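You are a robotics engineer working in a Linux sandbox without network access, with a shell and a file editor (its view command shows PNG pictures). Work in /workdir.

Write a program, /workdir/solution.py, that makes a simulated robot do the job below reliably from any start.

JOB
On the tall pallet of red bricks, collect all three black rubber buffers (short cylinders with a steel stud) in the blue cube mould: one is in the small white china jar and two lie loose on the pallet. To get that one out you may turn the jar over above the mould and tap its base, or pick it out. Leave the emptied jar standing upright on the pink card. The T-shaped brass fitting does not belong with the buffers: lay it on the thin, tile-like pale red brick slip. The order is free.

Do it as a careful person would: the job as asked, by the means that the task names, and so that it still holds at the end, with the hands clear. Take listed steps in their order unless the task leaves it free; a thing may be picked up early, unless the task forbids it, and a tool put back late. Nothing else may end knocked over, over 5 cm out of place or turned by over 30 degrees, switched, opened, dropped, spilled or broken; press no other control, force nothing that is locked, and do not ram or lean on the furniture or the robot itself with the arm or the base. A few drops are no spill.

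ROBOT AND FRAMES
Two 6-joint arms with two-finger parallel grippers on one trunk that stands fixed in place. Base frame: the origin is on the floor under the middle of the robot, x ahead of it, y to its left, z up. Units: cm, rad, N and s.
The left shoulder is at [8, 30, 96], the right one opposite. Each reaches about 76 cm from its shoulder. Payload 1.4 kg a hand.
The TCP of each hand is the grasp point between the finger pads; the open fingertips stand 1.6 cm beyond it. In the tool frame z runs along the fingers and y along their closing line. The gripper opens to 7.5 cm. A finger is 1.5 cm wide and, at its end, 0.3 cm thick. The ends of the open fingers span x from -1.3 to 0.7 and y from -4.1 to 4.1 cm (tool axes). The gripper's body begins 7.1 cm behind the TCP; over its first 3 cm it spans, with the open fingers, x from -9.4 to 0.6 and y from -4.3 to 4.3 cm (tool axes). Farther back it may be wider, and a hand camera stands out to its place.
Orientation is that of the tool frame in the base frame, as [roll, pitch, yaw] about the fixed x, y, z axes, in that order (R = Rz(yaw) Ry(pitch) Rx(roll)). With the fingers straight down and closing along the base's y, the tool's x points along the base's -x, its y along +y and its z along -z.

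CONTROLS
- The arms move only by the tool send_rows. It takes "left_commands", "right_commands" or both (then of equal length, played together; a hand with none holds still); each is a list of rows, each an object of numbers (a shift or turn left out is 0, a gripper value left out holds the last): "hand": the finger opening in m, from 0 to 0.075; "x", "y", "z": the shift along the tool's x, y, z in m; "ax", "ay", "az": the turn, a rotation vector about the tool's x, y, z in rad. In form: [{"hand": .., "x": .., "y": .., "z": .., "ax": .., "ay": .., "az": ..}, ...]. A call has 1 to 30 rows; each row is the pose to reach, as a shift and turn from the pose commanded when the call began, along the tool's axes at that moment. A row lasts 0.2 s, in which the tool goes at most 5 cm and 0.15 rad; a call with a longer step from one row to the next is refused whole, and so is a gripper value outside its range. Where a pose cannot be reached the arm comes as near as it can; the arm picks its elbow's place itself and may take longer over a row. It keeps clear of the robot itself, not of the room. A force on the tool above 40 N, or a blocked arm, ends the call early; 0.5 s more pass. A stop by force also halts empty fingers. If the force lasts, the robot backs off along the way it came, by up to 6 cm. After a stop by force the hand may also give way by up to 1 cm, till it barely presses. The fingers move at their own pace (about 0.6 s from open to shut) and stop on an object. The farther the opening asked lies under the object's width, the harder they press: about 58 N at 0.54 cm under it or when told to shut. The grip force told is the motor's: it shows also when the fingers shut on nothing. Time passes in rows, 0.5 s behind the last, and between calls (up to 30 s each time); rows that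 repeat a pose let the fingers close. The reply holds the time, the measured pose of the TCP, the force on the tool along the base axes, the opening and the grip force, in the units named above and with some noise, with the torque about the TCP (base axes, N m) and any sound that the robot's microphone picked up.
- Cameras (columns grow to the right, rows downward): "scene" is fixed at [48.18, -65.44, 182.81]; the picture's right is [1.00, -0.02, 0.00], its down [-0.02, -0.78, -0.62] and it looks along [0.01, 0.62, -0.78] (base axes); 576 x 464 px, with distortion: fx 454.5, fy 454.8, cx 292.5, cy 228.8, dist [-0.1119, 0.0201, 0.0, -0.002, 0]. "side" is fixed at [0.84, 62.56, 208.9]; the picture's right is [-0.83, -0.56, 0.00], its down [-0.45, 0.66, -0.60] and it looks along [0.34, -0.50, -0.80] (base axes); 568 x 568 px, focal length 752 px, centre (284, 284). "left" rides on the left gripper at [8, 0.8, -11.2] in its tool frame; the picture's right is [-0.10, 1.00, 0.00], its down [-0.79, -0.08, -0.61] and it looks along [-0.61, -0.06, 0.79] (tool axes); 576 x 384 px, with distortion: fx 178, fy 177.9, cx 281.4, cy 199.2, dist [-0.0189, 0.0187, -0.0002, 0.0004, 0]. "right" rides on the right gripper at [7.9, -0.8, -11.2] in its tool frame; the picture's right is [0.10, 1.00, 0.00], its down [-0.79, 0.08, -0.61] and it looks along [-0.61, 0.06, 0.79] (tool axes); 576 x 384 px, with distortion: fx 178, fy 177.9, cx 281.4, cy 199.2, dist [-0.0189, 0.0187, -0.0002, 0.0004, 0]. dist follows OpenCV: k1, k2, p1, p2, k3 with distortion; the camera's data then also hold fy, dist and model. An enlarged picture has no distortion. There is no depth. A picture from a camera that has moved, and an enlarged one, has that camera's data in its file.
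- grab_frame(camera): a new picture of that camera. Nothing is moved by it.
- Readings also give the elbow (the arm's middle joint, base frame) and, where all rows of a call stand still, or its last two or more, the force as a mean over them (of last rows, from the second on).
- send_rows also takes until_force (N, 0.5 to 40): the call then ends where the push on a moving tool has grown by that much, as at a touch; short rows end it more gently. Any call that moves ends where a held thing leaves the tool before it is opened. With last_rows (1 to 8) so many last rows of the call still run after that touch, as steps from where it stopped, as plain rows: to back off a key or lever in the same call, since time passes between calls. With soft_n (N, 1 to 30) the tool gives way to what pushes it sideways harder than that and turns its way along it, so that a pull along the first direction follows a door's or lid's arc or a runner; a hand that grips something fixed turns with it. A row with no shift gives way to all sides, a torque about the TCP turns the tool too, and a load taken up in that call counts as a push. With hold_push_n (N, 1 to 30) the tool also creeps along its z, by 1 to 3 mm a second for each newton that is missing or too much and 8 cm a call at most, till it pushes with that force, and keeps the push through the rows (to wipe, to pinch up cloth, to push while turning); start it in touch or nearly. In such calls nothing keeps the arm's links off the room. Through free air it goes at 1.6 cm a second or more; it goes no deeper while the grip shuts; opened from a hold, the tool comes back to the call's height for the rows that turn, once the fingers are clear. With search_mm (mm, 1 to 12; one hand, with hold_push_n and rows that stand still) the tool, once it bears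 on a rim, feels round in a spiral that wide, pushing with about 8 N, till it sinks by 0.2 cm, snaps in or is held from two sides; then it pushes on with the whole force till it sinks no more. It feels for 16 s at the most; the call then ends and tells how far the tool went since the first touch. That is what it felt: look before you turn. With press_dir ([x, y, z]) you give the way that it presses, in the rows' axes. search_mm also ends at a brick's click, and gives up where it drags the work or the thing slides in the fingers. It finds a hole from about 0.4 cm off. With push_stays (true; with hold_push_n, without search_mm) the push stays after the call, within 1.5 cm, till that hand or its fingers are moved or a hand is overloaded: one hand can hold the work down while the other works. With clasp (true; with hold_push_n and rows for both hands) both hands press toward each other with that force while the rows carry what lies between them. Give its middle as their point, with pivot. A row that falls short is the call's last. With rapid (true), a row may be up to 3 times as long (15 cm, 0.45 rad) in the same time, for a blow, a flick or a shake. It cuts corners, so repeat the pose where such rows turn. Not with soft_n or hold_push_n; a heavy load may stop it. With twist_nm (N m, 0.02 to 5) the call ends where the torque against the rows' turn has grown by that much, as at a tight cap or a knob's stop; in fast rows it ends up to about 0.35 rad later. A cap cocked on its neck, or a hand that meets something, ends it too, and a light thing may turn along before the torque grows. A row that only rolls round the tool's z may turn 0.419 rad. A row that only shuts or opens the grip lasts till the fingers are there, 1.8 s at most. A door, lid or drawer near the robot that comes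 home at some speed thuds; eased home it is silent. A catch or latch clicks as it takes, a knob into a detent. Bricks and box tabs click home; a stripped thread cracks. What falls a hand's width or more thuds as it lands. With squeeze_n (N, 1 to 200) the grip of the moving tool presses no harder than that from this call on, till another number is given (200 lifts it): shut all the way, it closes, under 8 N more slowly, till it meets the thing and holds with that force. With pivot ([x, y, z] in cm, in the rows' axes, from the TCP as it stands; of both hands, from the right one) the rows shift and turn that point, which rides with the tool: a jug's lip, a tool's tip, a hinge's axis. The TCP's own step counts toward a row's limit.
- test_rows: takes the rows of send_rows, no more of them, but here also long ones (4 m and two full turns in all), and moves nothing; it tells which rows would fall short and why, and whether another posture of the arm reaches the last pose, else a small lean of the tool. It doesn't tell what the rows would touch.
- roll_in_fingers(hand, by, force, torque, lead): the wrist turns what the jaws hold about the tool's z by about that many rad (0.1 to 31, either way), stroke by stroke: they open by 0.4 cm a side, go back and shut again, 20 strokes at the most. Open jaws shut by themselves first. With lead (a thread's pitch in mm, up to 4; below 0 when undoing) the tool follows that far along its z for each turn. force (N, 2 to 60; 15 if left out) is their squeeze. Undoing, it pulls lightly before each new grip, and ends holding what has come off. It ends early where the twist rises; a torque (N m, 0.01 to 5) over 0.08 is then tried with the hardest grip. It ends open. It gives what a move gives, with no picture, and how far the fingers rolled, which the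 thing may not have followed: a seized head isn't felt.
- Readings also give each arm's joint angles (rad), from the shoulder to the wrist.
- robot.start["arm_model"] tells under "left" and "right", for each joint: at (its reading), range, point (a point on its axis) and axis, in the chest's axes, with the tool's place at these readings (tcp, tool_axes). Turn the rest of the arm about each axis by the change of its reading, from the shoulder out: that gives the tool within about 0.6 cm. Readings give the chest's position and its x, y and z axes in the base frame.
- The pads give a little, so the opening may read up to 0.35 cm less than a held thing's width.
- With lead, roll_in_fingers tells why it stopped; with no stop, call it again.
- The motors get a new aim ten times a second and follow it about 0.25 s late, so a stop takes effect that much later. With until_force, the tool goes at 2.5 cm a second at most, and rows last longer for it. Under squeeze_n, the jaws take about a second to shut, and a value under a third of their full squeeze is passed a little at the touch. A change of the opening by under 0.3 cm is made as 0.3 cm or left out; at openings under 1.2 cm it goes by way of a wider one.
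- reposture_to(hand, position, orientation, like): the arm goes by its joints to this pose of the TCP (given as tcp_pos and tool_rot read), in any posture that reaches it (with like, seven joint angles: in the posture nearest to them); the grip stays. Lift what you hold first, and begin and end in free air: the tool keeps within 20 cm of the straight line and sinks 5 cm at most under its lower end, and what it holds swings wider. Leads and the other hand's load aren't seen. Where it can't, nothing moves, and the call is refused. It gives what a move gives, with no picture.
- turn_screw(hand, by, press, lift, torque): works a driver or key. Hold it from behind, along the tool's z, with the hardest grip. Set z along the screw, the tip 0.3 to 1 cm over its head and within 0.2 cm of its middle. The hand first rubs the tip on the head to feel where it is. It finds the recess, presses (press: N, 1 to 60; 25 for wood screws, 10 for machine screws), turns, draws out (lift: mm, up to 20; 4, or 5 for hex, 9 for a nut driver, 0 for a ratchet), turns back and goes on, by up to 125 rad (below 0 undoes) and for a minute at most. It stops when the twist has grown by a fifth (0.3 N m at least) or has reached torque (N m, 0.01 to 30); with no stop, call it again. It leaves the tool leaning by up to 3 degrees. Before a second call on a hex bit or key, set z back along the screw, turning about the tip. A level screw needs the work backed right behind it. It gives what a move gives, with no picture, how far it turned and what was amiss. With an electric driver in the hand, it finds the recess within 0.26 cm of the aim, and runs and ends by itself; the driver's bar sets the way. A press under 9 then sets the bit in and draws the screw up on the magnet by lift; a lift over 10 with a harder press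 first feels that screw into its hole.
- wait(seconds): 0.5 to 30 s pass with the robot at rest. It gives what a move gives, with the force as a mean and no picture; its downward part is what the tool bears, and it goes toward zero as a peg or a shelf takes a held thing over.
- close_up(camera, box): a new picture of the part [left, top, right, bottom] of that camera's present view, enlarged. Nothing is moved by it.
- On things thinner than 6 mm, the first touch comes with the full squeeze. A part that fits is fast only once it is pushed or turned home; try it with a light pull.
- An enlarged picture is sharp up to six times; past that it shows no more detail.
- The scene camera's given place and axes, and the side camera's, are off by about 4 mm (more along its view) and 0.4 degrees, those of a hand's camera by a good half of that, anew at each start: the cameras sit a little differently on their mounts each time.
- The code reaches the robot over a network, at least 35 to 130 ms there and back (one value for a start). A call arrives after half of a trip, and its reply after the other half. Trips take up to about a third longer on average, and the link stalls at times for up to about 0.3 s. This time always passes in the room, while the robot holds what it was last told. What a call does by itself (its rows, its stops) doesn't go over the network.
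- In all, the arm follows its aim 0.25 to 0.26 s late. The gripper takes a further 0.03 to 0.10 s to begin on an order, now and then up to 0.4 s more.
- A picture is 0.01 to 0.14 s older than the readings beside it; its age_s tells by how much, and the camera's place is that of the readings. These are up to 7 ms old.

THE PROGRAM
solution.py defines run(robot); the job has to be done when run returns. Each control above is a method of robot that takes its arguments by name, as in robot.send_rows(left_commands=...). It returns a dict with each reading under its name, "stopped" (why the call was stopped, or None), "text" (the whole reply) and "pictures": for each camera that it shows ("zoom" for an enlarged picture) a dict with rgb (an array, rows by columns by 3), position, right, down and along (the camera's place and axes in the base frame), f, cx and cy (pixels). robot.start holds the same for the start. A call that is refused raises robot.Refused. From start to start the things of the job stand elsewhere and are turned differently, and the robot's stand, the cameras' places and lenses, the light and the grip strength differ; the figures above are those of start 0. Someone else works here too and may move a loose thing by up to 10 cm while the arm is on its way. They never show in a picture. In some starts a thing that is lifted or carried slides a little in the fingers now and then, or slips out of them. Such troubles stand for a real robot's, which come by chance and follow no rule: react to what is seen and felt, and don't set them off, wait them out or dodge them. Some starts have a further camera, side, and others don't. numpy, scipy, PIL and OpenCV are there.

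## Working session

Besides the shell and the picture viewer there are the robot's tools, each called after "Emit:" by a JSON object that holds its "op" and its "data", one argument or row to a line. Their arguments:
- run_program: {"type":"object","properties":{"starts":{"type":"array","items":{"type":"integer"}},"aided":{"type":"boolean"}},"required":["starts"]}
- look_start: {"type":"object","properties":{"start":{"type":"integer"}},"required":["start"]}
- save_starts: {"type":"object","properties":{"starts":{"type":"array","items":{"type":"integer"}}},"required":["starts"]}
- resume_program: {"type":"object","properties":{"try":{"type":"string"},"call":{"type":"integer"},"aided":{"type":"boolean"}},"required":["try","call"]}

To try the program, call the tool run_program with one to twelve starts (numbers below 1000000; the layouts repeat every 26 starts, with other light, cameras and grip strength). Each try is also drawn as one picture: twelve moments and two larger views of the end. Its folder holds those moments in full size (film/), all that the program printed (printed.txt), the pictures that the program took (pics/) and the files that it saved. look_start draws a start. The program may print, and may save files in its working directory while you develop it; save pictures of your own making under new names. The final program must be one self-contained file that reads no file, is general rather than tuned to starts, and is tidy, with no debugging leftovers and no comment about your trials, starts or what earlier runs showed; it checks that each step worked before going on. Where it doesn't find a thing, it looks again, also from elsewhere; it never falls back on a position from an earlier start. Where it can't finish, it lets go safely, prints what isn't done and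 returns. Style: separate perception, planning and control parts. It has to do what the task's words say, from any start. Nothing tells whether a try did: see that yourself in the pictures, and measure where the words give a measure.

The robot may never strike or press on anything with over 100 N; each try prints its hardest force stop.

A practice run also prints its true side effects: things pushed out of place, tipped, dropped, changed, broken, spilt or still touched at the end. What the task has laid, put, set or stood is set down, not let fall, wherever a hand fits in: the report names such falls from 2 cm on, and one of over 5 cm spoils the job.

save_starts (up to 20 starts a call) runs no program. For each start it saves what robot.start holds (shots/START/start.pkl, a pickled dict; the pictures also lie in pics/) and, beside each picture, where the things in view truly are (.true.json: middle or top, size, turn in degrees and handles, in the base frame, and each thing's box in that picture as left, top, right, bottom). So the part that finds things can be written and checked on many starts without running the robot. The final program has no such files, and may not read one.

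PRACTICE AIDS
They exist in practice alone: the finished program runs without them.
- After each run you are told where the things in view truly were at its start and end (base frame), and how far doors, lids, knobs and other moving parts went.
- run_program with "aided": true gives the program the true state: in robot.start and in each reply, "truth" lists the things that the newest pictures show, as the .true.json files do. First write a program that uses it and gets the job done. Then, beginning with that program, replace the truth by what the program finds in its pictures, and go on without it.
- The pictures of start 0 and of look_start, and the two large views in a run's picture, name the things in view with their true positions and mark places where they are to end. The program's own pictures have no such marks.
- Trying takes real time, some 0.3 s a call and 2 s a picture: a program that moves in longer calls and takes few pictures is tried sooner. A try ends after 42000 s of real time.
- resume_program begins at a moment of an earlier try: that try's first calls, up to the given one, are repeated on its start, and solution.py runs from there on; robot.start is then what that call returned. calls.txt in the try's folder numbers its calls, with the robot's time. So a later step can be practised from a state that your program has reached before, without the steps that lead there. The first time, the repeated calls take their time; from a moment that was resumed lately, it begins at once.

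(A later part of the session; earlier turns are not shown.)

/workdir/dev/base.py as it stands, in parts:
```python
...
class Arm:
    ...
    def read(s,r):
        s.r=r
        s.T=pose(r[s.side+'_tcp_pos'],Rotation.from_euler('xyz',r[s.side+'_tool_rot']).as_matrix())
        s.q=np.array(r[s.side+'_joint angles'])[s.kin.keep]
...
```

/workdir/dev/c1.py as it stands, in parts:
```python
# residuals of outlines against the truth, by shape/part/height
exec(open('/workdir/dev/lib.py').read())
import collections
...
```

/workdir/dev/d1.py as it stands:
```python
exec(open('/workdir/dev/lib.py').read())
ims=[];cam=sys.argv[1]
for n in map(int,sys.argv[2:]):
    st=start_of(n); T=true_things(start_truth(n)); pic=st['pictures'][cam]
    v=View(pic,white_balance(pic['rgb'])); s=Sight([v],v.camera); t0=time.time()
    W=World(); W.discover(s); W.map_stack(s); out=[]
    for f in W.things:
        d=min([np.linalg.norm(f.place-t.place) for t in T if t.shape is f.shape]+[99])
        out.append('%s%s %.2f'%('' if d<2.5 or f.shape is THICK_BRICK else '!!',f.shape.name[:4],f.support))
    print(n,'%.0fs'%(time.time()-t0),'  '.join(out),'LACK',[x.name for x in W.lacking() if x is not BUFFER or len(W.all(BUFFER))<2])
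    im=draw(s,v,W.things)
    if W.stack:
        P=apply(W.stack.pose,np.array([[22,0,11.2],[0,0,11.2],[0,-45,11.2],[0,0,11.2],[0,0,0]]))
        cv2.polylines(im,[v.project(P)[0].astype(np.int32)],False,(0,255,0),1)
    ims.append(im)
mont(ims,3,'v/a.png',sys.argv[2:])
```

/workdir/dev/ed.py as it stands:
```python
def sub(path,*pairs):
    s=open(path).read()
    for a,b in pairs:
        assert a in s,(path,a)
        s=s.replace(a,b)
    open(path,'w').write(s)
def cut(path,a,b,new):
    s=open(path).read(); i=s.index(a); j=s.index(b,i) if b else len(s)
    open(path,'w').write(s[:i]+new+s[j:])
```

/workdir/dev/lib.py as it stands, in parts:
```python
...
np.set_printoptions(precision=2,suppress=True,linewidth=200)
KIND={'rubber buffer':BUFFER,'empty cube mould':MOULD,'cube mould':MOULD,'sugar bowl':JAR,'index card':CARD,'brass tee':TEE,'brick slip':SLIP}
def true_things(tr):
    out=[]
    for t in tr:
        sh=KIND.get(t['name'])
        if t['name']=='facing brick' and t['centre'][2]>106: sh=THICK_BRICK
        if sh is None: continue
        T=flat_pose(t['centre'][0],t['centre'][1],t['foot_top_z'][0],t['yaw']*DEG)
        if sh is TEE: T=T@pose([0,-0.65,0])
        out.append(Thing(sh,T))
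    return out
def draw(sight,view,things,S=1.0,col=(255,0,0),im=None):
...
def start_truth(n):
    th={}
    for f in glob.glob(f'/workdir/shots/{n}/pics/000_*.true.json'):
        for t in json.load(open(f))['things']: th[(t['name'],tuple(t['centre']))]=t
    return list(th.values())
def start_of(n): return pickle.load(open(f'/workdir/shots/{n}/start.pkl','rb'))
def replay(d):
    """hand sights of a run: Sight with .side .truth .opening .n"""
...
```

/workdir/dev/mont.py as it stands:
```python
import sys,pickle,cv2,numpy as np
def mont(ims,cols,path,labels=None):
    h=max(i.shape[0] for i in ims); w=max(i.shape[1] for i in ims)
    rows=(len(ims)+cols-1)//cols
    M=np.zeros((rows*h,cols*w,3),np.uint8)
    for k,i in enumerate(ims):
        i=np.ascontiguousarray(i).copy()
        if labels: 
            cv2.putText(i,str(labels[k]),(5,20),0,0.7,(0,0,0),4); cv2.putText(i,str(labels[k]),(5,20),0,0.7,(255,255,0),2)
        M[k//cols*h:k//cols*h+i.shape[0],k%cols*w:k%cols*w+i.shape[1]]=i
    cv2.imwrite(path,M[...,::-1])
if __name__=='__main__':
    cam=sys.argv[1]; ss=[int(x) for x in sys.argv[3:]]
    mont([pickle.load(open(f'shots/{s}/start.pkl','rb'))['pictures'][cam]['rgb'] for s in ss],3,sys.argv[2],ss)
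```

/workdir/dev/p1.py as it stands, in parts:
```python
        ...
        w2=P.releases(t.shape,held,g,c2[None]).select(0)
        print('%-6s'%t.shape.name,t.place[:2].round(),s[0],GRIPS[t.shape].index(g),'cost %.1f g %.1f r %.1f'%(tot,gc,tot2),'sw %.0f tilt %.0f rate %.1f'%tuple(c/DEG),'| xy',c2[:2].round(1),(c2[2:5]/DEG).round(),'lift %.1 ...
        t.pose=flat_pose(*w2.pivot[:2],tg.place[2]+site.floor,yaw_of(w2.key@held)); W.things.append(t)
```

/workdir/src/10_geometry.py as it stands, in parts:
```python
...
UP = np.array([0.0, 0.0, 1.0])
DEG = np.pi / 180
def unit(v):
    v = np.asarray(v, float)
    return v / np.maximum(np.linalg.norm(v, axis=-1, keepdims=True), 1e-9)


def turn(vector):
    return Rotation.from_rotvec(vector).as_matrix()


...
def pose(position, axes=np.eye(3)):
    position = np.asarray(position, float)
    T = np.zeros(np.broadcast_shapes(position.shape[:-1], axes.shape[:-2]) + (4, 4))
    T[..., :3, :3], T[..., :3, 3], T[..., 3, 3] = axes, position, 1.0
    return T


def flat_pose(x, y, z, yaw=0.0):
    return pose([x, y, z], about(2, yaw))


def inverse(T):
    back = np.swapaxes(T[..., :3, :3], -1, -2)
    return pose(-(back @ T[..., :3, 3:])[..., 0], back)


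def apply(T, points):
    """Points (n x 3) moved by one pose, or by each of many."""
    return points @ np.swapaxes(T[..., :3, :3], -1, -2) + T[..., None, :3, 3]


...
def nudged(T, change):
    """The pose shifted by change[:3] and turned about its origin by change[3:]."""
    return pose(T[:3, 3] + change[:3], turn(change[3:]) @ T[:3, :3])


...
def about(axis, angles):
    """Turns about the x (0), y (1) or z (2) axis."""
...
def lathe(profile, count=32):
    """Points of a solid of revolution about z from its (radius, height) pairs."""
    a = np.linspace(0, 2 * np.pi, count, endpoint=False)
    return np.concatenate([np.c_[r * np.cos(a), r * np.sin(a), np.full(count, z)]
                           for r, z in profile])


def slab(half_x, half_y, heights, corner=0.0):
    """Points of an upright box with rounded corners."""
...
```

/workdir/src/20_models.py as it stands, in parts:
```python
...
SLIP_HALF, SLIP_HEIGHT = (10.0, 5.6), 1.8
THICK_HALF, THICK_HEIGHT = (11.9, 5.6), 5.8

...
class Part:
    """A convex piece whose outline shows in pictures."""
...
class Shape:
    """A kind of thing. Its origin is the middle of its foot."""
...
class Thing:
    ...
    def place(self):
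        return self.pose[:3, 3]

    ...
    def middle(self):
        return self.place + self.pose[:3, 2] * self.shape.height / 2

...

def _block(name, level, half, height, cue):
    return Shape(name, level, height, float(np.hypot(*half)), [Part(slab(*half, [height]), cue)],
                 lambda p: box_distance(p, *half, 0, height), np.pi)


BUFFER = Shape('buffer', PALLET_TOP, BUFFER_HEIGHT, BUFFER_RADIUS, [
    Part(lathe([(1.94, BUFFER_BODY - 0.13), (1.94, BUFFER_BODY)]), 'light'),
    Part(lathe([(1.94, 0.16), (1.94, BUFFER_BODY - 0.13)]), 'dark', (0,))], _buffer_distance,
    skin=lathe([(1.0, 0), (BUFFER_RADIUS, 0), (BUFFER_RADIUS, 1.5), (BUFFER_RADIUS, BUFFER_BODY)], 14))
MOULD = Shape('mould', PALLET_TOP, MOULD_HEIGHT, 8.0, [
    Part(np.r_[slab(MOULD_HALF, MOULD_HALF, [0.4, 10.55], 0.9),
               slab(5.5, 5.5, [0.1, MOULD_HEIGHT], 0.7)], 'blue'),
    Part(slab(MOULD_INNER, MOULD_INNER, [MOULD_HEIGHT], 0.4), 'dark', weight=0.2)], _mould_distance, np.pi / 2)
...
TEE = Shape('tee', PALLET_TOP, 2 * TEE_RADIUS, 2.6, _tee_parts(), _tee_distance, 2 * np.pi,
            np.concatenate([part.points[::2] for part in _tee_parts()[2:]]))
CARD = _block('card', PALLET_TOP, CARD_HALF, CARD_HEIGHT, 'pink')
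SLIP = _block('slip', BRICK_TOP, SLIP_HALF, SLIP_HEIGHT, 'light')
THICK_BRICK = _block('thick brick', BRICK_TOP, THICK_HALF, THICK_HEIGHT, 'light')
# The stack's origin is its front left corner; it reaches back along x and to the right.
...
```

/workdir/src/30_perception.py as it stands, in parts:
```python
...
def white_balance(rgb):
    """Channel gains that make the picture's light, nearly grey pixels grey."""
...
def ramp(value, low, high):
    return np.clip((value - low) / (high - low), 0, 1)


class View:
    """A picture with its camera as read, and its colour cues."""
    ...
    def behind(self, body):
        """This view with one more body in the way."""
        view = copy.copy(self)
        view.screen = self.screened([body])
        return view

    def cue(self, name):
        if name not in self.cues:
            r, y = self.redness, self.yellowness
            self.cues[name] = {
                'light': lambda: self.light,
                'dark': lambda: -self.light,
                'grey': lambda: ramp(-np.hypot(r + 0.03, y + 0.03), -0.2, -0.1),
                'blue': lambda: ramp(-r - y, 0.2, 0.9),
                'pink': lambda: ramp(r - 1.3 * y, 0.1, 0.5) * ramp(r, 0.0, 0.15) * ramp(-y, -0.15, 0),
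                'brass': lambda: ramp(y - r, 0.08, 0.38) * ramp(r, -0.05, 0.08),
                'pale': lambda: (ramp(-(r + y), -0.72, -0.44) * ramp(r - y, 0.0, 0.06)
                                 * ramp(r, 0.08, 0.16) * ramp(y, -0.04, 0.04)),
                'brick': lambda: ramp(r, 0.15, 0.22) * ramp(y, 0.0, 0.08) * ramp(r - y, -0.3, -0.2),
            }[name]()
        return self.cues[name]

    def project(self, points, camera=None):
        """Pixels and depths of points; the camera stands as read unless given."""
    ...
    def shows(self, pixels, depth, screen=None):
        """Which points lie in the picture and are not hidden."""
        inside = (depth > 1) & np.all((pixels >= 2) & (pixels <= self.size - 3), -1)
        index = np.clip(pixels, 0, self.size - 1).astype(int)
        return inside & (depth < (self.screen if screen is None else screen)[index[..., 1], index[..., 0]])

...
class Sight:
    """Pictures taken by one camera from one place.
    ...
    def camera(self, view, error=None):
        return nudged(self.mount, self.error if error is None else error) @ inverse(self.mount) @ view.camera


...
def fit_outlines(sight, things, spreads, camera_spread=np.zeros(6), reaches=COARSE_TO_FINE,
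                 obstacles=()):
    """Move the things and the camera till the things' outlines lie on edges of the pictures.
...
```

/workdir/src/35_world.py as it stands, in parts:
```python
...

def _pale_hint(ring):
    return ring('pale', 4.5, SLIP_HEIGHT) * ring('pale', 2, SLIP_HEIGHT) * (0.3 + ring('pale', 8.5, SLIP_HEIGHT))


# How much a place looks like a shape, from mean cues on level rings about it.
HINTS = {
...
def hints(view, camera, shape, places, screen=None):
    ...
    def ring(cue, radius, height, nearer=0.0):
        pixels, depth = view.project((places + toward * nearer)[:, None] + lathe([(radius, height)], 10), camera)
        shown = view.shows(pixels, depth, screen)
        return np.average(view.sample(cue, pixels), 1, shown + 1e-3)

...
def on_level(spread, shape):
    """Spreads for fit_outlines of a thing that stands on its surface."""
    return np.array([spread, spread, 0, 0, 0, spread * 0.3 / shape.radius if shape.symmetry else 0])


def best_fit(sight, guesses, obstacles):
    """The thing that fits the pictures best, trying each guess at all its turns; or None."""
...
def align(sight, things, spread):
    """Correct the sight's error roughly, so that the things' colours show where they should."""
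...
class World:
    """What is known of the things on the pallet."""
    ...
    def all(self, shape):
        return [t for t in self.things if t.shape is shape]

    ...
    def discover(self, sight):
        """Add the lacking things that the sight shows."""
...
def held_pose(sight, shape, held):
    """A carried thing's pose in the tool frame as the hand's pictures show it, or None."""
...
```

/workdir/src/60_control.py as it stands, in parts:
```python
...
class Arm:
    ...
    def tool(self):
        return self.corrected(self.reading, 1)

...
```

View /workdir/v/a.png

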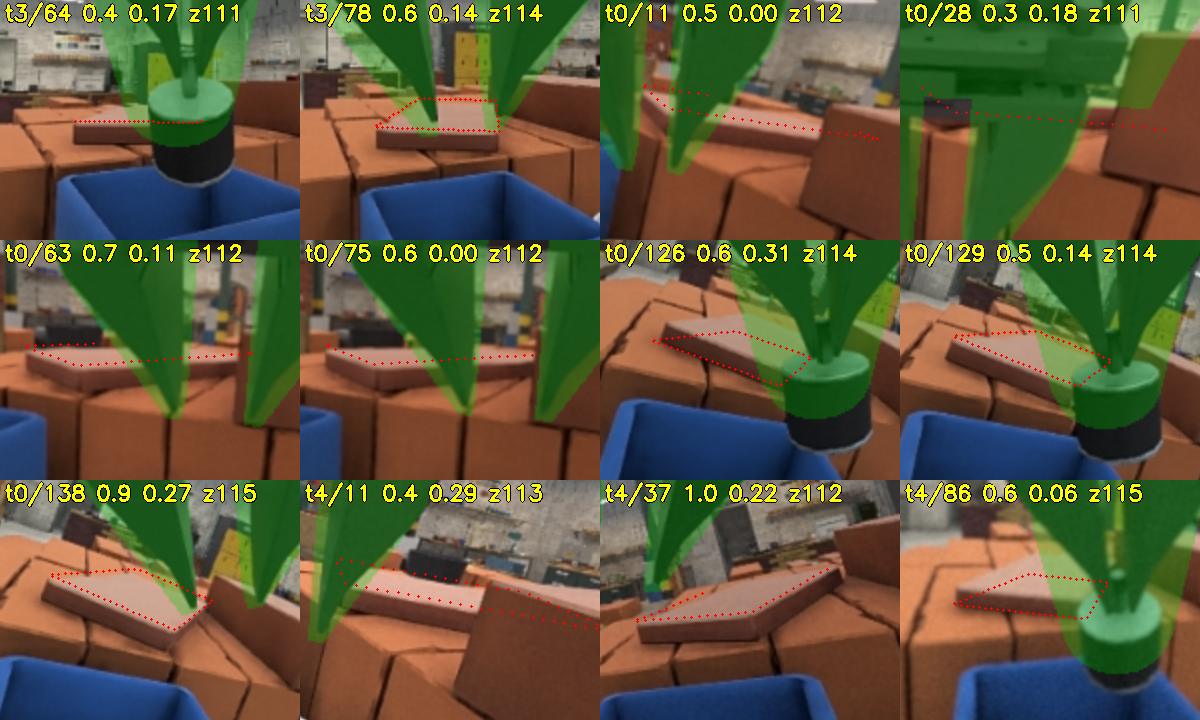

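```bash
cd /workdir && cat > dev/c3.py <<'E'
exec(open('/workdir/dev/lib.py').read())
for d in sys.argv[1:]:
    Z={'slip':[],'thick brick':[]}; last={}
    for s in replay(d):
        tr=[t for t in s.truth if t['tilt']<3 and min(abs(t['foot_top_z'][0]-z) for z in (94.5,94.7,95.3,105.7,107.5))<.11]
        T=[t for t in true_things(tr)]
        if len(T)<3 or any(t['name'] in KIND and t not in tr for t in s.truth): continue
        N=[t for t in T if t.shape.name not in Z]
        sp=np.r_[[1.]*3,[3.5*DEG]*3]; s.error=last.get(s.side,np.zeros(6)); align(s,T,sp)
        fit_outlines(s,N,[on_level(.03,t.shape) for t in N],sp,obstacles=T)
        if np.mean([t.support for t in N if t.seen>.3] or [0])<.8: continue
        last[s.side]=s.error; z0=[t.place[2] for t in T]
        fit_outlines(s,T,[on_level(.03,t.shape)+[0,0,.5*(t not in N),0,0,0] for t in T],sp*.3,obstacles=T,reaches=(1,.7,.5,.35,.35))
        for t,z in zip(T,z0):
            if t not in N and t.seen>.4: Z[t.shape.name].append((t.place[2]-z,t.support,s.camera(s.views[0])[2,3]))
    for k,v in Z.items(): print(d[-7:],k,' '.join('%.2f/%.1f/%.0f'%x for x in v))
E
python dev/c3.py runs/007_start3 runs/007_start0 runs/007_start4 runs/007_start12
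```

```text
_start3 slip -0.29/1.0/120 -0.48/1.0/120 -0.59/0.8/115 -0.39/1.0/117 -0.37/0.9/114
_start3 thick brick 0.19/0.4/120 -0.59/0.9/120 -0.63/0.9/115 -0.51/1.0/117 -0.64/0.8/114
_start0 slip -0.37/1.0/120 -0.43/0.9/120 -0.62/0.9/112 -0.59/1.0/111 -0.45/1.0/115 -0.47/1.0/112 -0.41/0.9/115
_start0 thick brick -0.39/0.7/120 -0.50/1.0/120 -0.57/1.0/115
_start4 slip -0.48/1.0/120 -0.45/1.0/120 -0.39/0.9/112 -0.23/0.7/112
_start4 thick brick -0.51/0.8/120
start12 slip -0.37/1.0/120 -0.43/1.0/120 0.02/0.9/115 0.11/0.3/114 -0.43/1.0/112
start12 thick brick -0.46/0.9/120 -0.52/0.6/120
```

```bash
cd /workdir && python - <<'E'
exec(open('/workdir/dev/lib.py').read())
rows=[]
for n in range(40):
    st=start_of(n); T=true_things(start_truth(n)); sl=[t for t in T if t.shape is SLIP]
    if not sl: continue
    for cam in ('scene','side'):
        if cam not in st['pictures']: continue
        pic=st['pictures'][cam]; v=View(pic,white_balance(pic['rgb']))
        def val(P):
            px,d=v.project(apply(sl[0].pose,P)); 
            if not v.shows(px,d).all(): return None
            i=px.astype(int); return np.array([np.median(a[i[:,1],i[:,0]]) for a in (v.redness,v.yellowness,v.light)])
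        a=val(lathe([(3,1.6),(1.5,1.6)],12)); b=val(slab(12.5,8.5,[0],5))
        if a is not None and b is not None: rows.append(np.r_[n,cam=='side',a,b,a[2]-b[2],b[0]+b[1]-a[0]-a[1]])
R=np.array(rows); print(len(R)); print(np.percentile(R[:,2:],[0,5,50,95,100],axis=0)); print(R[np.argsort(R[:,2])[:5]])
E
```

```text
80
[[0.08 0.1  4.78 0.25 0.23 4.12 0.43 0.19]
 [0.18 0.11 4.96 0.37 0.34 4.27 0.47 0.42]
 [0.23 0.12 5.09 0.44 0.4  4.52 0.57 0.5 ]
 [0.24 0.13 5.24 0.48 0.42 4.74 0.75 0.54]
 [0.24 0.15 5.33 0.48 0.42 4.83 0.83 0.56]]
[[29.    0.    0.08  0.12  5.33  0.25  0.32  4.83  0.5   0.37]
 [25.    1.    0.08  0.15  5.22  0.34  0.42  4.65  0.58  0.53]
 [22.    0.    0.17  0.11  5.25  0.41  0.36  4.68  0.56  0.48]
 [26.    0.    0.17  0.12  5.25  0.37  0.34  4.78  0.47  0.42]
 [23.    0.    0.18  0.12  5.24  0.4   0.41  4.71  0.53  0.51]]
```

```bash
cd /workdir && python - <<'E'
exec(open('dev/ed.py').read())
sub('src/20_models.py',
("THICK_HALF, THICK_HEIGHT = (11.9, 5.6), 5.8","THICK_HALF, THICK_HEIGHT = (11.9, 5.6), 5.7\nBEVEL = 0.4                 # how far below a brick's highest point the edge of its top shows"),
("def _block(name, level, half, height, cue):\n    return Shape(name, level, height, float(np.hypot(*half)), [Part(slab(*half, [height]), cue)],",
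 "def _block(name, level, half, height, cue, bevel=0.0):\n    return Shape(name, level, height, float(np.hypot(*half)), [Part(slab(*half, [height - bevel]), cue)],"),
("SLIP_HEIGHT, 'light')","SLIP_HEIGHT, 'light', BEVEL)"),("THICK_HEIGHT, 'light')","THICK_HEIGHT, 'light', BEVEL)"))
cut('src/30_perception.py',"                'pale': lambda","                'brick'","""                'pale': lambda: ramp(-y, -0.3, -0.2) * ramp(y, -0.02, 0.05) * ramp(r, 0.01, 0.07),
""")
cut('src/35_world.py',"def _pale_hint","# How much",'''def _slip_hint(ring):
    top, around = ring('light', 3.5, SLIP_HEIGHT), ring('light', 13.0, 0.0)
    return (ring('pale', 4.5, SLIP_HEIGHT) * ring('pale', 2, SLIP_HEIGHT) * (0.3 + ring('pale', 8.5, SLIP_HEIGHT))
            * ramp(top - around, 0.0, 0.3) * ramp(ring('brick', 13.0, 0.0), 0.1, 0.4))


''')
sub('src/35_world.py',("_pale_hint","_slip_hint"))
E
cat > dev/h1.py <<'E'
exec(open('/workdir/dev/lib.py').read())
for d in sys.argv[1:]:
    last={}
    for s in replay(d):
        tr=[t for t in s.truth if t['tilt']<1 and min(abs(t['foot_top_z'][0]-z) for z in (94.5,94.7,95.3,105.7,107.5))<.11]
        T=[t for t in true_things(tr)]
        held=[t for t in s.truth if t['name'] in KIND and t not in tr]
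        if len(T)<2: continue
        s2=replace(s,views=[v.behind(apply(s.mount,lathe([(3,-2),(3,6)])+[-1.5,0,0])) for v in s.views] if held else s.views)
        sp=np.r_[[1.]*3,[3.5*DEG]*3]; s2.error=last.get(s.side,np.zeros(6)); align(s2,T,sp)
        fit_outlines(s2,T,[on_level(.03,t.shape) for t in T],sp,obstacles=T)
        if np.mean([t.support for t in T if t.seen>.3] or [0])<.75: continue
        last[s.side]=s2.error; tool=nudged(s.mount,s2.error)
        for t in held:
            if s.opening>2 and t['name']!='brass tee' or np.linalg.norm(t['centre']-tool[:3,3])>8: continue
            sh=KIND[t['name']]
            g=flat_pose(*t['centre'],t['yaw']*DEG)
            if sh is BUFFER and t['tilt']>3: g=pose(g[:3,3],turn(unit(np.cross(UP,tool[:3,3]+tool[:3,2]*.5-g[:3,3]))*t['tilt']*DEG))
            g=g@pose([0,-.65*(sh is TEE),-sh.height/2]); h0=inverse(tool)@g
            h=held_pose(s,sh,h0)
            c=np.array([[0,.65*(sh is TEE),sh.height/2]])
            print(d[-7:],s.n,sh.name,'tilt',t['tilt'],'true centre in tool',apply(h0,c)[0],None if h is None else ('err',apply(h,c)[0]-apply(h0,c)[0],'tilt %.0f'%(np.arccos((tool@h)[2,2])/DEG)))
E
python dev/h1.py runs/007_start4 runs/007_start12
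```

```text
_start4 27 buffer tilt 33 true centre in tool [ 0.77 -0.18  2.67] ('err', array([-0.53,  0.02,  1.04]), 'tilt 30')
_start4 32 buffer tilt 24 true centre in tool [ 0.64 -0.26  2.81] None
_start4 53 jar tilt 7 true centre in tool [ 1.99 -3.97  1.67] ('err', array([-0.12, -0.03,  0.1 ]), 'tilt 11')
_start4 56 jar tilt 2 true centre in tool [ 1.96 -3.94  1.63] ('err', array([-0.06, -0.06,  0.13]), 'tilt 7')
_start4 62 jar tilt 3 true centre in tool [ 1.84 -3.97  1.65] ('err', array([-0.06, -0.04,  0.11]), 'tilt 3')
_start4 83 buffer tilt 27 true centre in tool [0.48 0.   2.86] ('err', array([-0.64, -0.09,  1.05]), 'tilt 23')
_start4 91 buffer tilt 9 true centre in tool [0.4  0.14 2.86] None
_start4 125 buffer tilt 15 true centre in tool [1.37 0.01 2.63] ('err', array([-0.2 , -0.15,  0.11]), 'tilt 15')
_start4 132 buffer tilt 16 true centre in tool [1.32 0.14 2.61] None
start12 25 buffer tilt 19 true centre in tool [ 0.69 -0.13  3.13] ('err', array([-0.53,  0.07,  0.67]), 'tilt 18')
start12 28 buffer tilt 21 true centre in tool [ 0.81 -0.13  3.1 ] ('err', array([-0.6 ,  0.02,  0.75]), 'tilt 18')
start12 32 buffer tilt 20 true centre in tool [ 0.59 -0.12  3.09] None
start12 52 jar tilt 7 true centre in tool [ 1.32 -3.93  1.78] ('err', array([-0.01, -0.08,  0.04]), 'tilt 6')
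start12 55 jar tilt 3 true centre in tool [ 1.39 -3.83  1.76] ('err', array([-0.09, -0.17,  0.05]), 'tilt 2')
start12 61 jar tilt 1 true centre in tool [ 1.3  -3.91  1.78] ('err', array([-0.04, -0.14,  0.04]), 'tilt 0')
start12 93 buffer tilt 6 true centre in tool [ 2.06 -0.09  2.43] None
start12 128 buffer tilt 21 true centre in tool [ 1.03 -0.02  1.89] ('err', array([-0.41, -0.21,  0.53]), 'tilt 18')
start12 133 buffer tilt 4 true centre in tool [0.9  0.03 2.13] None
```

```bash
cd /workdir && python dev/d1.py scene $(seq 0 39) 2>&1 | cut -c1-150
```

```text
0 1s moul 0.81  jar 0.98  card 1.00  tee 0.96  buff 0.95  buff 0.82 LACK ['slip', 'thick brick']
1 1s moul 0.87  jar 0.92  slip 1.00  thic 0.96  card 1.00  tee 0.96  buff 0.93  buff 0.92 LACK []
2 1s moul 0.90  slip 1.00  thic 0.98  card 0.73  tee 0.77  buff 0.93 LACK ['jar', 'buffer']
3 1s moul 0.93  jar 0.95  thic 0.98  slip 0.98  card 1.00  tee 0.89  buff 0.93  buff 0.92 LACK []
4 1s moul 0.95  slip 0.93  thic 0.86  card 0.91  tee 0.92  buff 0.94  buff 0.93 LACK ['jar']
5 1s slip 1.00  thic 0.82  tee 0.98  buff 0.97  buff 0.86 LACK ['mould', 'jar', 'card']
6 1s moul 0.73  slip 1.00  card 1.00  tee 0.98  buff 0.94  buff 0.92 LACK ['jar', 'thick brick']
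7 1s moul 0.94  slip 1.00  thic 0.96  card 0.73  tee 0.90  buff 0.95  buff 0.93 LACK ['jar']
8 1s !!slip 0.89  thic 0.77  card 0.71  tee 0.98  buff 0.98  buff 0.95 LACK ['mould', 'jar']
9 1s moul 0.77  jar 0.89  slip 1.00  card 1.00  tee 0.92  buff 0.90  buff 0.90 LACK ['thick brick']
10 1s moul 0.88  thic 1.00  slip 1.00  card 1.00  tee 0.98  buff 0.95  buff 0.94 LACK ['jar']
11 1s moul 0.86  slip 0.82  card 0.86  tee 0.96  buff 0.94  buff 0.94 LACK ['jar', 'thick brick']
12 1s moul 0.96  jar 1.00  slip 0.98  card 1.00  tee 0.95  buff 0.96  buff 0.95 LACK ['thick brick']
13 1s moul 0.83  slip 1.00  thic 0.98  card 0.86  tee 0.93  buff 0.94  buff 0.91 LACK ['jar']
14 1s moul 0.74  slip 1.00  card 0.68  tee 1.00  buff 0.98  buff 0.94 LACK ['jar', 'thick brick']
15 1s moul 0.92  slip 0.98  thic 0.91  card 0.77  tee 0.87  buff 0.95  buff 0.76 LACK ['jar']
16 1s moul 0.93  jar 0.87  slip 0.98  thic 0.96  card 1.00  tee 0.97  buff 0.93  buff 0.90 LACK []
17 1s moul 0.97  jar 0.83  slip 0.98  thic 0.89  card 0.79  tee 0.96  buff 0.93  buff 0.88 LACK []
18 1s thic 0.88 LACK ['mould', 'jar', 'slip', 'card', 'tee', 'buffer']
19 1s moul 0.81  jar 0.99  slip 0.98  thic 0.93  card 1.00  tee 0.98  buff 0.95  buff 0.93 LACK []
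20 1s slip 1.00  buff 0.93 LACK ['mould', 'jar', 'thick brick', 'card', 'tee', 'buffer']
21 1s slip 1.00  tee 0.98  buff 0.94  buff 0.94 LACK ['mould', 'jar', 'thick brick', 'card']
22 1s slip 0.93  thic 0.80  card 0.96  buff 0.97  buff 0.95 LACK ['mould', 'jar', 'tee']
23 1s slip 1.00  tee 0.96  buff 0.95  buff 0.94 LACK ['mould', 'jar', 'thick brick', 'card']
24 1s moul 0.81  jar 0.99  slip 1.00  thic 0.89  card 1.00  tee 0.94  buff 0.97  buff 0.95 LACK []
25 1s moul 0.67  slip 1.00  thic 0.96  card 1.00  tee 0.99  buff 0.95  buff 0.95 LACK ['jar']
26 1s moul 0.79  jar 0.93  card 0.88  tee 0.98  buff 0.91  buff 0.87 LACK ['slip', 'thick brick']
27 1s moul 0.81  jar 0.96  slip 0.98  card 1.00  tee 0.98  buff 0.95  buff 0.94 LACK ['thick brick']
28 1s moul 0.76  jar 0.88  slip 0.96  thic 0.95  card 1.00  tee 0.85  buff 0.95  buff 0.94 LACK []
29 1s thic 1.00  slip 0.96  card 1.00  buff 0.85 LACK ['mould', 'jar', 'tee', 'buffer']
30 1s moul 0.87  jar 0.96  slip 1.00  thic 0.95  card 1.00  tee 0.93  buff 0.94  buff 0.94 LACK []
31 1s slip 1.00  thic 0.79  card 1.00  tee 0.93  buff 0.96  buff 0.95 LACK ['mould', 'jar']
32 1s moul 0.67  slip 1.00  thic 0.82  tee 0.97  buff 0.97  buff 0.86 LACK ['jar', 'card']
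33 1s moul 0.93  slip 0.98  thic 0.73  card 0.71  tee 0.91  buff 0.95  buff 0.95 LACK ['jar']
34 1s moul 0.73  slip 1.00  card 0.80  tee 0.98  buff 0.95  buff 0.93 LACK ['jar', 'thick brick']
35 1s moul 0.94  thic 0.98  slip 0.98  card 1.00  tee 0.94  buff 0.94  buff 0.92 LACK ['jar']
36 1s moul 0.68  slip 1.00  thic 0.68  card 1.00  tee 0.94  buff 0.95  buff 0.94 LACK ['jar']
37 1s moul 0.75  jar 0.99  thic 0.93  slip 0.93  card 1.00  tee 0.97 LACK ['buffer']
38 1s moul 0.94  jar 0.84  slip 1.00  thic 0.95  card 1.00  tee 0.92  buff 0.94  buff 0.92 LACK []
39 1s moul 0.94  thic 0.96  slip 0.95  card 0.77  tee 0.96  buff 0.94  buff 0.93 LACK ['jar']
```

```bash
cd /workdir && python - <<'E'
exec(open('/workdir/dev/lib.py').read())
ims=[];lab=[]
for n in (5,8,18,20,21,22,23,29,31,25):
    st=start_of(n); T=true_things(start_truth(n)); pic=st['pictures']['scene']
    v=View(pic,white_balance(pic['rgb'])); s=Sight([v],v.camera); m=[t for t in T if t.shape is MOULD][0]
    hint=hints(v,v.camera,MOULD,m.place[None]+np.array([[a,b,0] for a in range(-2,3) for b in range(-2,3)])).max()
    f=best_fit(s,[m],[]); c=(3*v.project(m.middle[None])[0][0]).astype(int); c=np.clip(c,130,3*v.size-130)
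    ims.append(draw(s,v,[f] if f else [],3)[c[1]-130:c[1]+130,c[0]-130:c[0]+130]); lab.append('%d h%.2f s%.2f'%(n,hint,f.support if f else 0))
for s in replay('runs/007_start4')+replay('runs/007_start12'):
    if s.n in (27,83,25,128) and s.opening<1:
        h=held_pose(s,BUFFER,pose([0,0,.6],about(1,np.pi+.6))@pose([0,0,-4.6]))
        if h is None: continue
        t=Thing(BUFFER,s.mount@h); v=s.views[0]; c=(4*v.project(t.middle[None])[0][0]).astype(int)
        ims.append(draw(s,v,[t],4)[c[1]-130:c[1]+130,c[0]-130:c[0]+130][::-1,::-1]); lab.append(s.n)
mont(ims,5,'v/a.png',lab)
E
```

```text
(no output)
```

View /workdir/v/a.png

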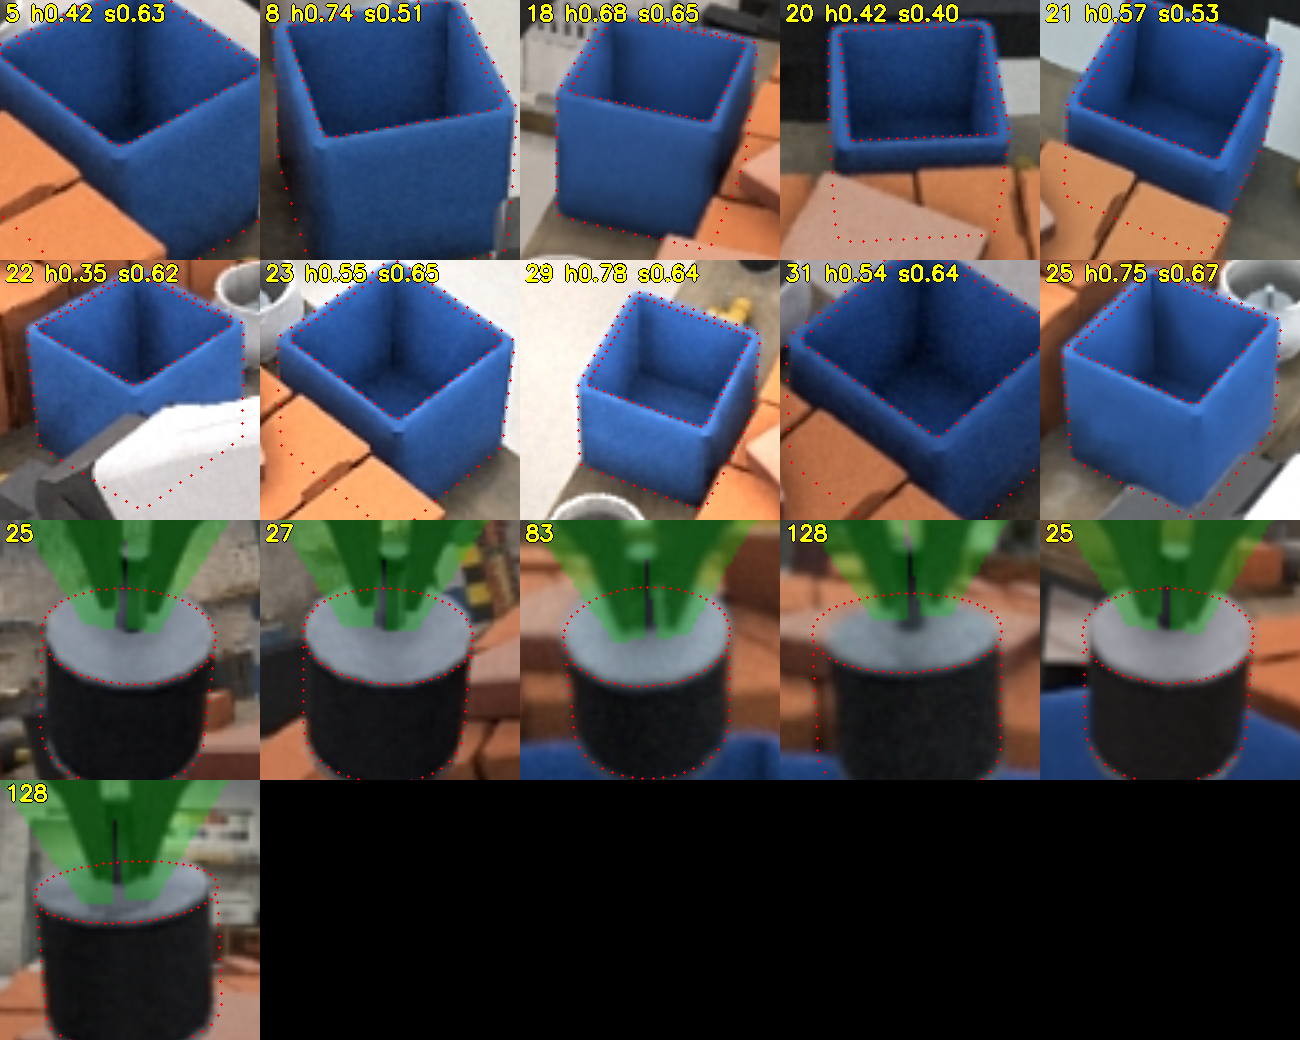

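```bash
cd /workdir && python - <<'E'
exec(open('/workdir/dev/lib.py').read())
last={}
for s in replay('runs/007_start4'):
    if 70<s.n<95:
        tr=[t for t in s.truth if t['tilt']<1 and min(abs(t['foot_top_z'][0]-z) for z in (94.5,94.7,95.3,105.7,107.5))<.11]
        T=true_things(tr); sp=np.r_[[1.]*3,[3.5*DEG]*3]; s.error=last.get(s.side,np.zeros(6)); align(s,T,sp)
        fit_outlines(s,T,[on_level(.03,t.shape) for t in T],sp,obstacles=T); last[s.side]=s.error
        tool=nudged(s.mount,s.error); v=s.views[0]
        print(s.n,s.side,s.opening,'f',v.focal,'cam in tool',(inverse(s.mount)@v.camera)[:3,3],'err',s.error/[1,1,1,DEG,DEG,DEG],[(t.shape.name,round(t.support,2)) for t in T if t.seen>.3])
        for t in s.truth:
            if t['name']=='rubber buffer' and np.linalg.norm(t['centre']-tool[:3,3])<6: print('   ',t,'in tool',apply(inverse(tool),np.array([t['centre']])),v.project(np.array([t['centre']]),s.camera(v)))
E
```

```text
71 left 2.41 f [178.  177.9] cam in tool [  7.95   0.66 -11.18] err [ 0.47  0.05 -0.56  1.22  2.22 -0.59] [('mould', np.float64(0.88)), ('buffer', np.float64(0.97)), ('buffer', np.float64(0.9)), ('tee', np.float64(0.92))]
75 left 2.41 f [178.  177.9] cam in tool [  8.     0.66 -11.2 ] err [ 0.38  0.08 -0.47  0.89  2.53 -1.41] [('buffer', np.float64(0.94)), ('buffer', np.float64(0.92)), ('tee', np.float64(0.94))]
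    {'name': 'rubber buffer', 'centre': [54.2, 32.7, 96.9], 'size': [3.9, 3.9, 4.8], 'yaw': -156.0, 'tilt': 0, 'foot_top_z': [94.5, 99.3]} in tool [[ 1.37 -0.05  5.3 ]] (array([[279.98, 148.91]]), array([17.13]))
78 left 2.41 f [178.  177.9] cam in tool [  7.99   0.66 -11.21] err [ 0.34  0.06 -0.43  0.98  2.51 -1.27] [('buffer', np.float64(0.95)), ('buffer', np.float64(0.84)), ('tee', np.float64(0.95))]
    {'name': 'rubber buffer', 'centre': [54.2, 32.7, 96.9], 'size': [3.9, 3.9, 4.8], 'yaw': -156.0, 'tilt': 0, 'foot_top_z': [94.5, 99.3]} in tool [[ 0.36 -0.    2.81]] (array([[281.87, 170.47]]), array([15.78]))
83 left 0.61 f [178.  177.9] cam in tool [  7.97   0.65 -11.22] err [ 0.62  0.11 -0.55  3.51  1.94 -0.37] [('mould', np.float64(0.81)), ('jar', np.float64(0.72)), ('card', np.float64(1.0)), ('slip', np.float64(0.51))]
    {'name': 'rubber buffer', 'centre': [49.8, 5.9, 109.8], 'size': [3.9, 3.9, 4.8], 'yaw': -171.0, 'tilt': 27, 'foot_top_z': [106.4, 113.2]} in tool [[0.48 0.   2.86]] (array([[282.1, 168.7]]), array([15.73]))
86 left 0.61 f [178.  177.9] cam in tool [  7.99   0.64 -11.21] err [ 0.58  0.12 -0.53  2.06  1.84 -1.51] [('buffer', np.float64(0.86)), ('mould', np.float64(0.78)), ('jar', np.float64(0.09)), ('card', np.float64(0.0)), ('slip', np.float64(0.88)), ('thick brick', np.float64(0.0))]
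    {'name': 'rubber buffer', 'centre': [49.7, 4.4, 110.3], 'size': [3.9, 3.9, 4.8], 'yaw': -180.0, 'tilt': 19, 'foot_top_z': [107.1, 113.4]} in tool [[ 0.49 -0.2   2.9 ]] (array([[279.67, 168.77]]), array([15.78]))
91 left 0.61 f [178.  177.9] cam in tool [  7.96   0.68 -11.19] err [ 0.37 -0.1  -0.57  3.18  1.29 -1.27] [('mould', np.float64(0.96)), ('jar', np.float64(0.68)), ('card', np.float64(1.0)), ('tee', np.float64(1.0))]
    {'name': 'rubber buffer', 'centre': [51.9, 3.6, 100.5], 'size': [3.9, 3.9, 4.8], 'yaw': 180.0, 'tilt': 9, 'foot_top_z': [97.8, 103.3]} in tool [[0.4  0.14 2.86]] (array([[283.28, 169.32]]), array([15.75]))
```

```bash
cd /workdir && python - <<'E'
exec(open('/workdir/dev/lib.py').read())
ims=[];lab=[]
for s in replay('runs/007_start4'):
    if s.n in (78,83,86,91):
        v=s.views[0]; im=cv2.resize(v.rgb[130:200,247:317],None,fx=5,fy=5,interpolation=cv2.INTER_CUBIC)
        ims.append(im[::-1,::-1]); lab.append(s.n)
mont(ims,4,'v/a.png',lab)
E
```

```text
(no output)
```

View /workdir/v/a.png

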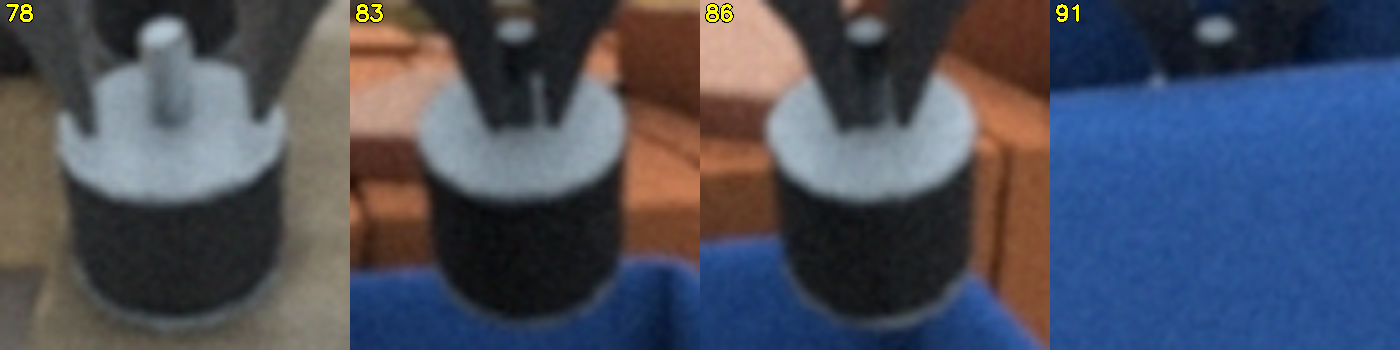

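```bash
cd /workdir && python - <<'E'
exec(open('/workdir/dev/lib.py').read())
ims=[];lab=[]
for n in (0,6,9,11,12,14,18,27,8):
    st=start_of(n); T=true_things(start_truth(n)); pic=st['pictures']['scene']
    v=View(pic,white_balance(pic['rgb'])); s=Sight([v],v.camera); F=[];l=str(n)
    for sh in (SLIP,THICK_BRICK):
        m=[t for t in T if t.shape is sh]
        if not m: l+=' -'; continue
        f=Thing(sh,m[0].pose); fit_outlines(s,[f],[on_level(3,sh)]); F.append(f); l+=' %.2f'%f.support
    W=World(); W.discover(s); G=[t for t in W.things if t.shape in (SLIP,THICK_BRICK)]
    c=(2*v.project(F[0].middle[None])[0][0]).astype(int); c=np.clip(c,200,2*v.size-200)
    im=draw(s,v,F,2); im=draw(s,v,G,2,(0,0,255),im)
    ims.append(im[c[1]-200:c[1]+200,c[0]-200:c[0]+200]); lab.append(l)
mont(ims,3,'v/a.png',lab)
E
```

```text
(no output)
```

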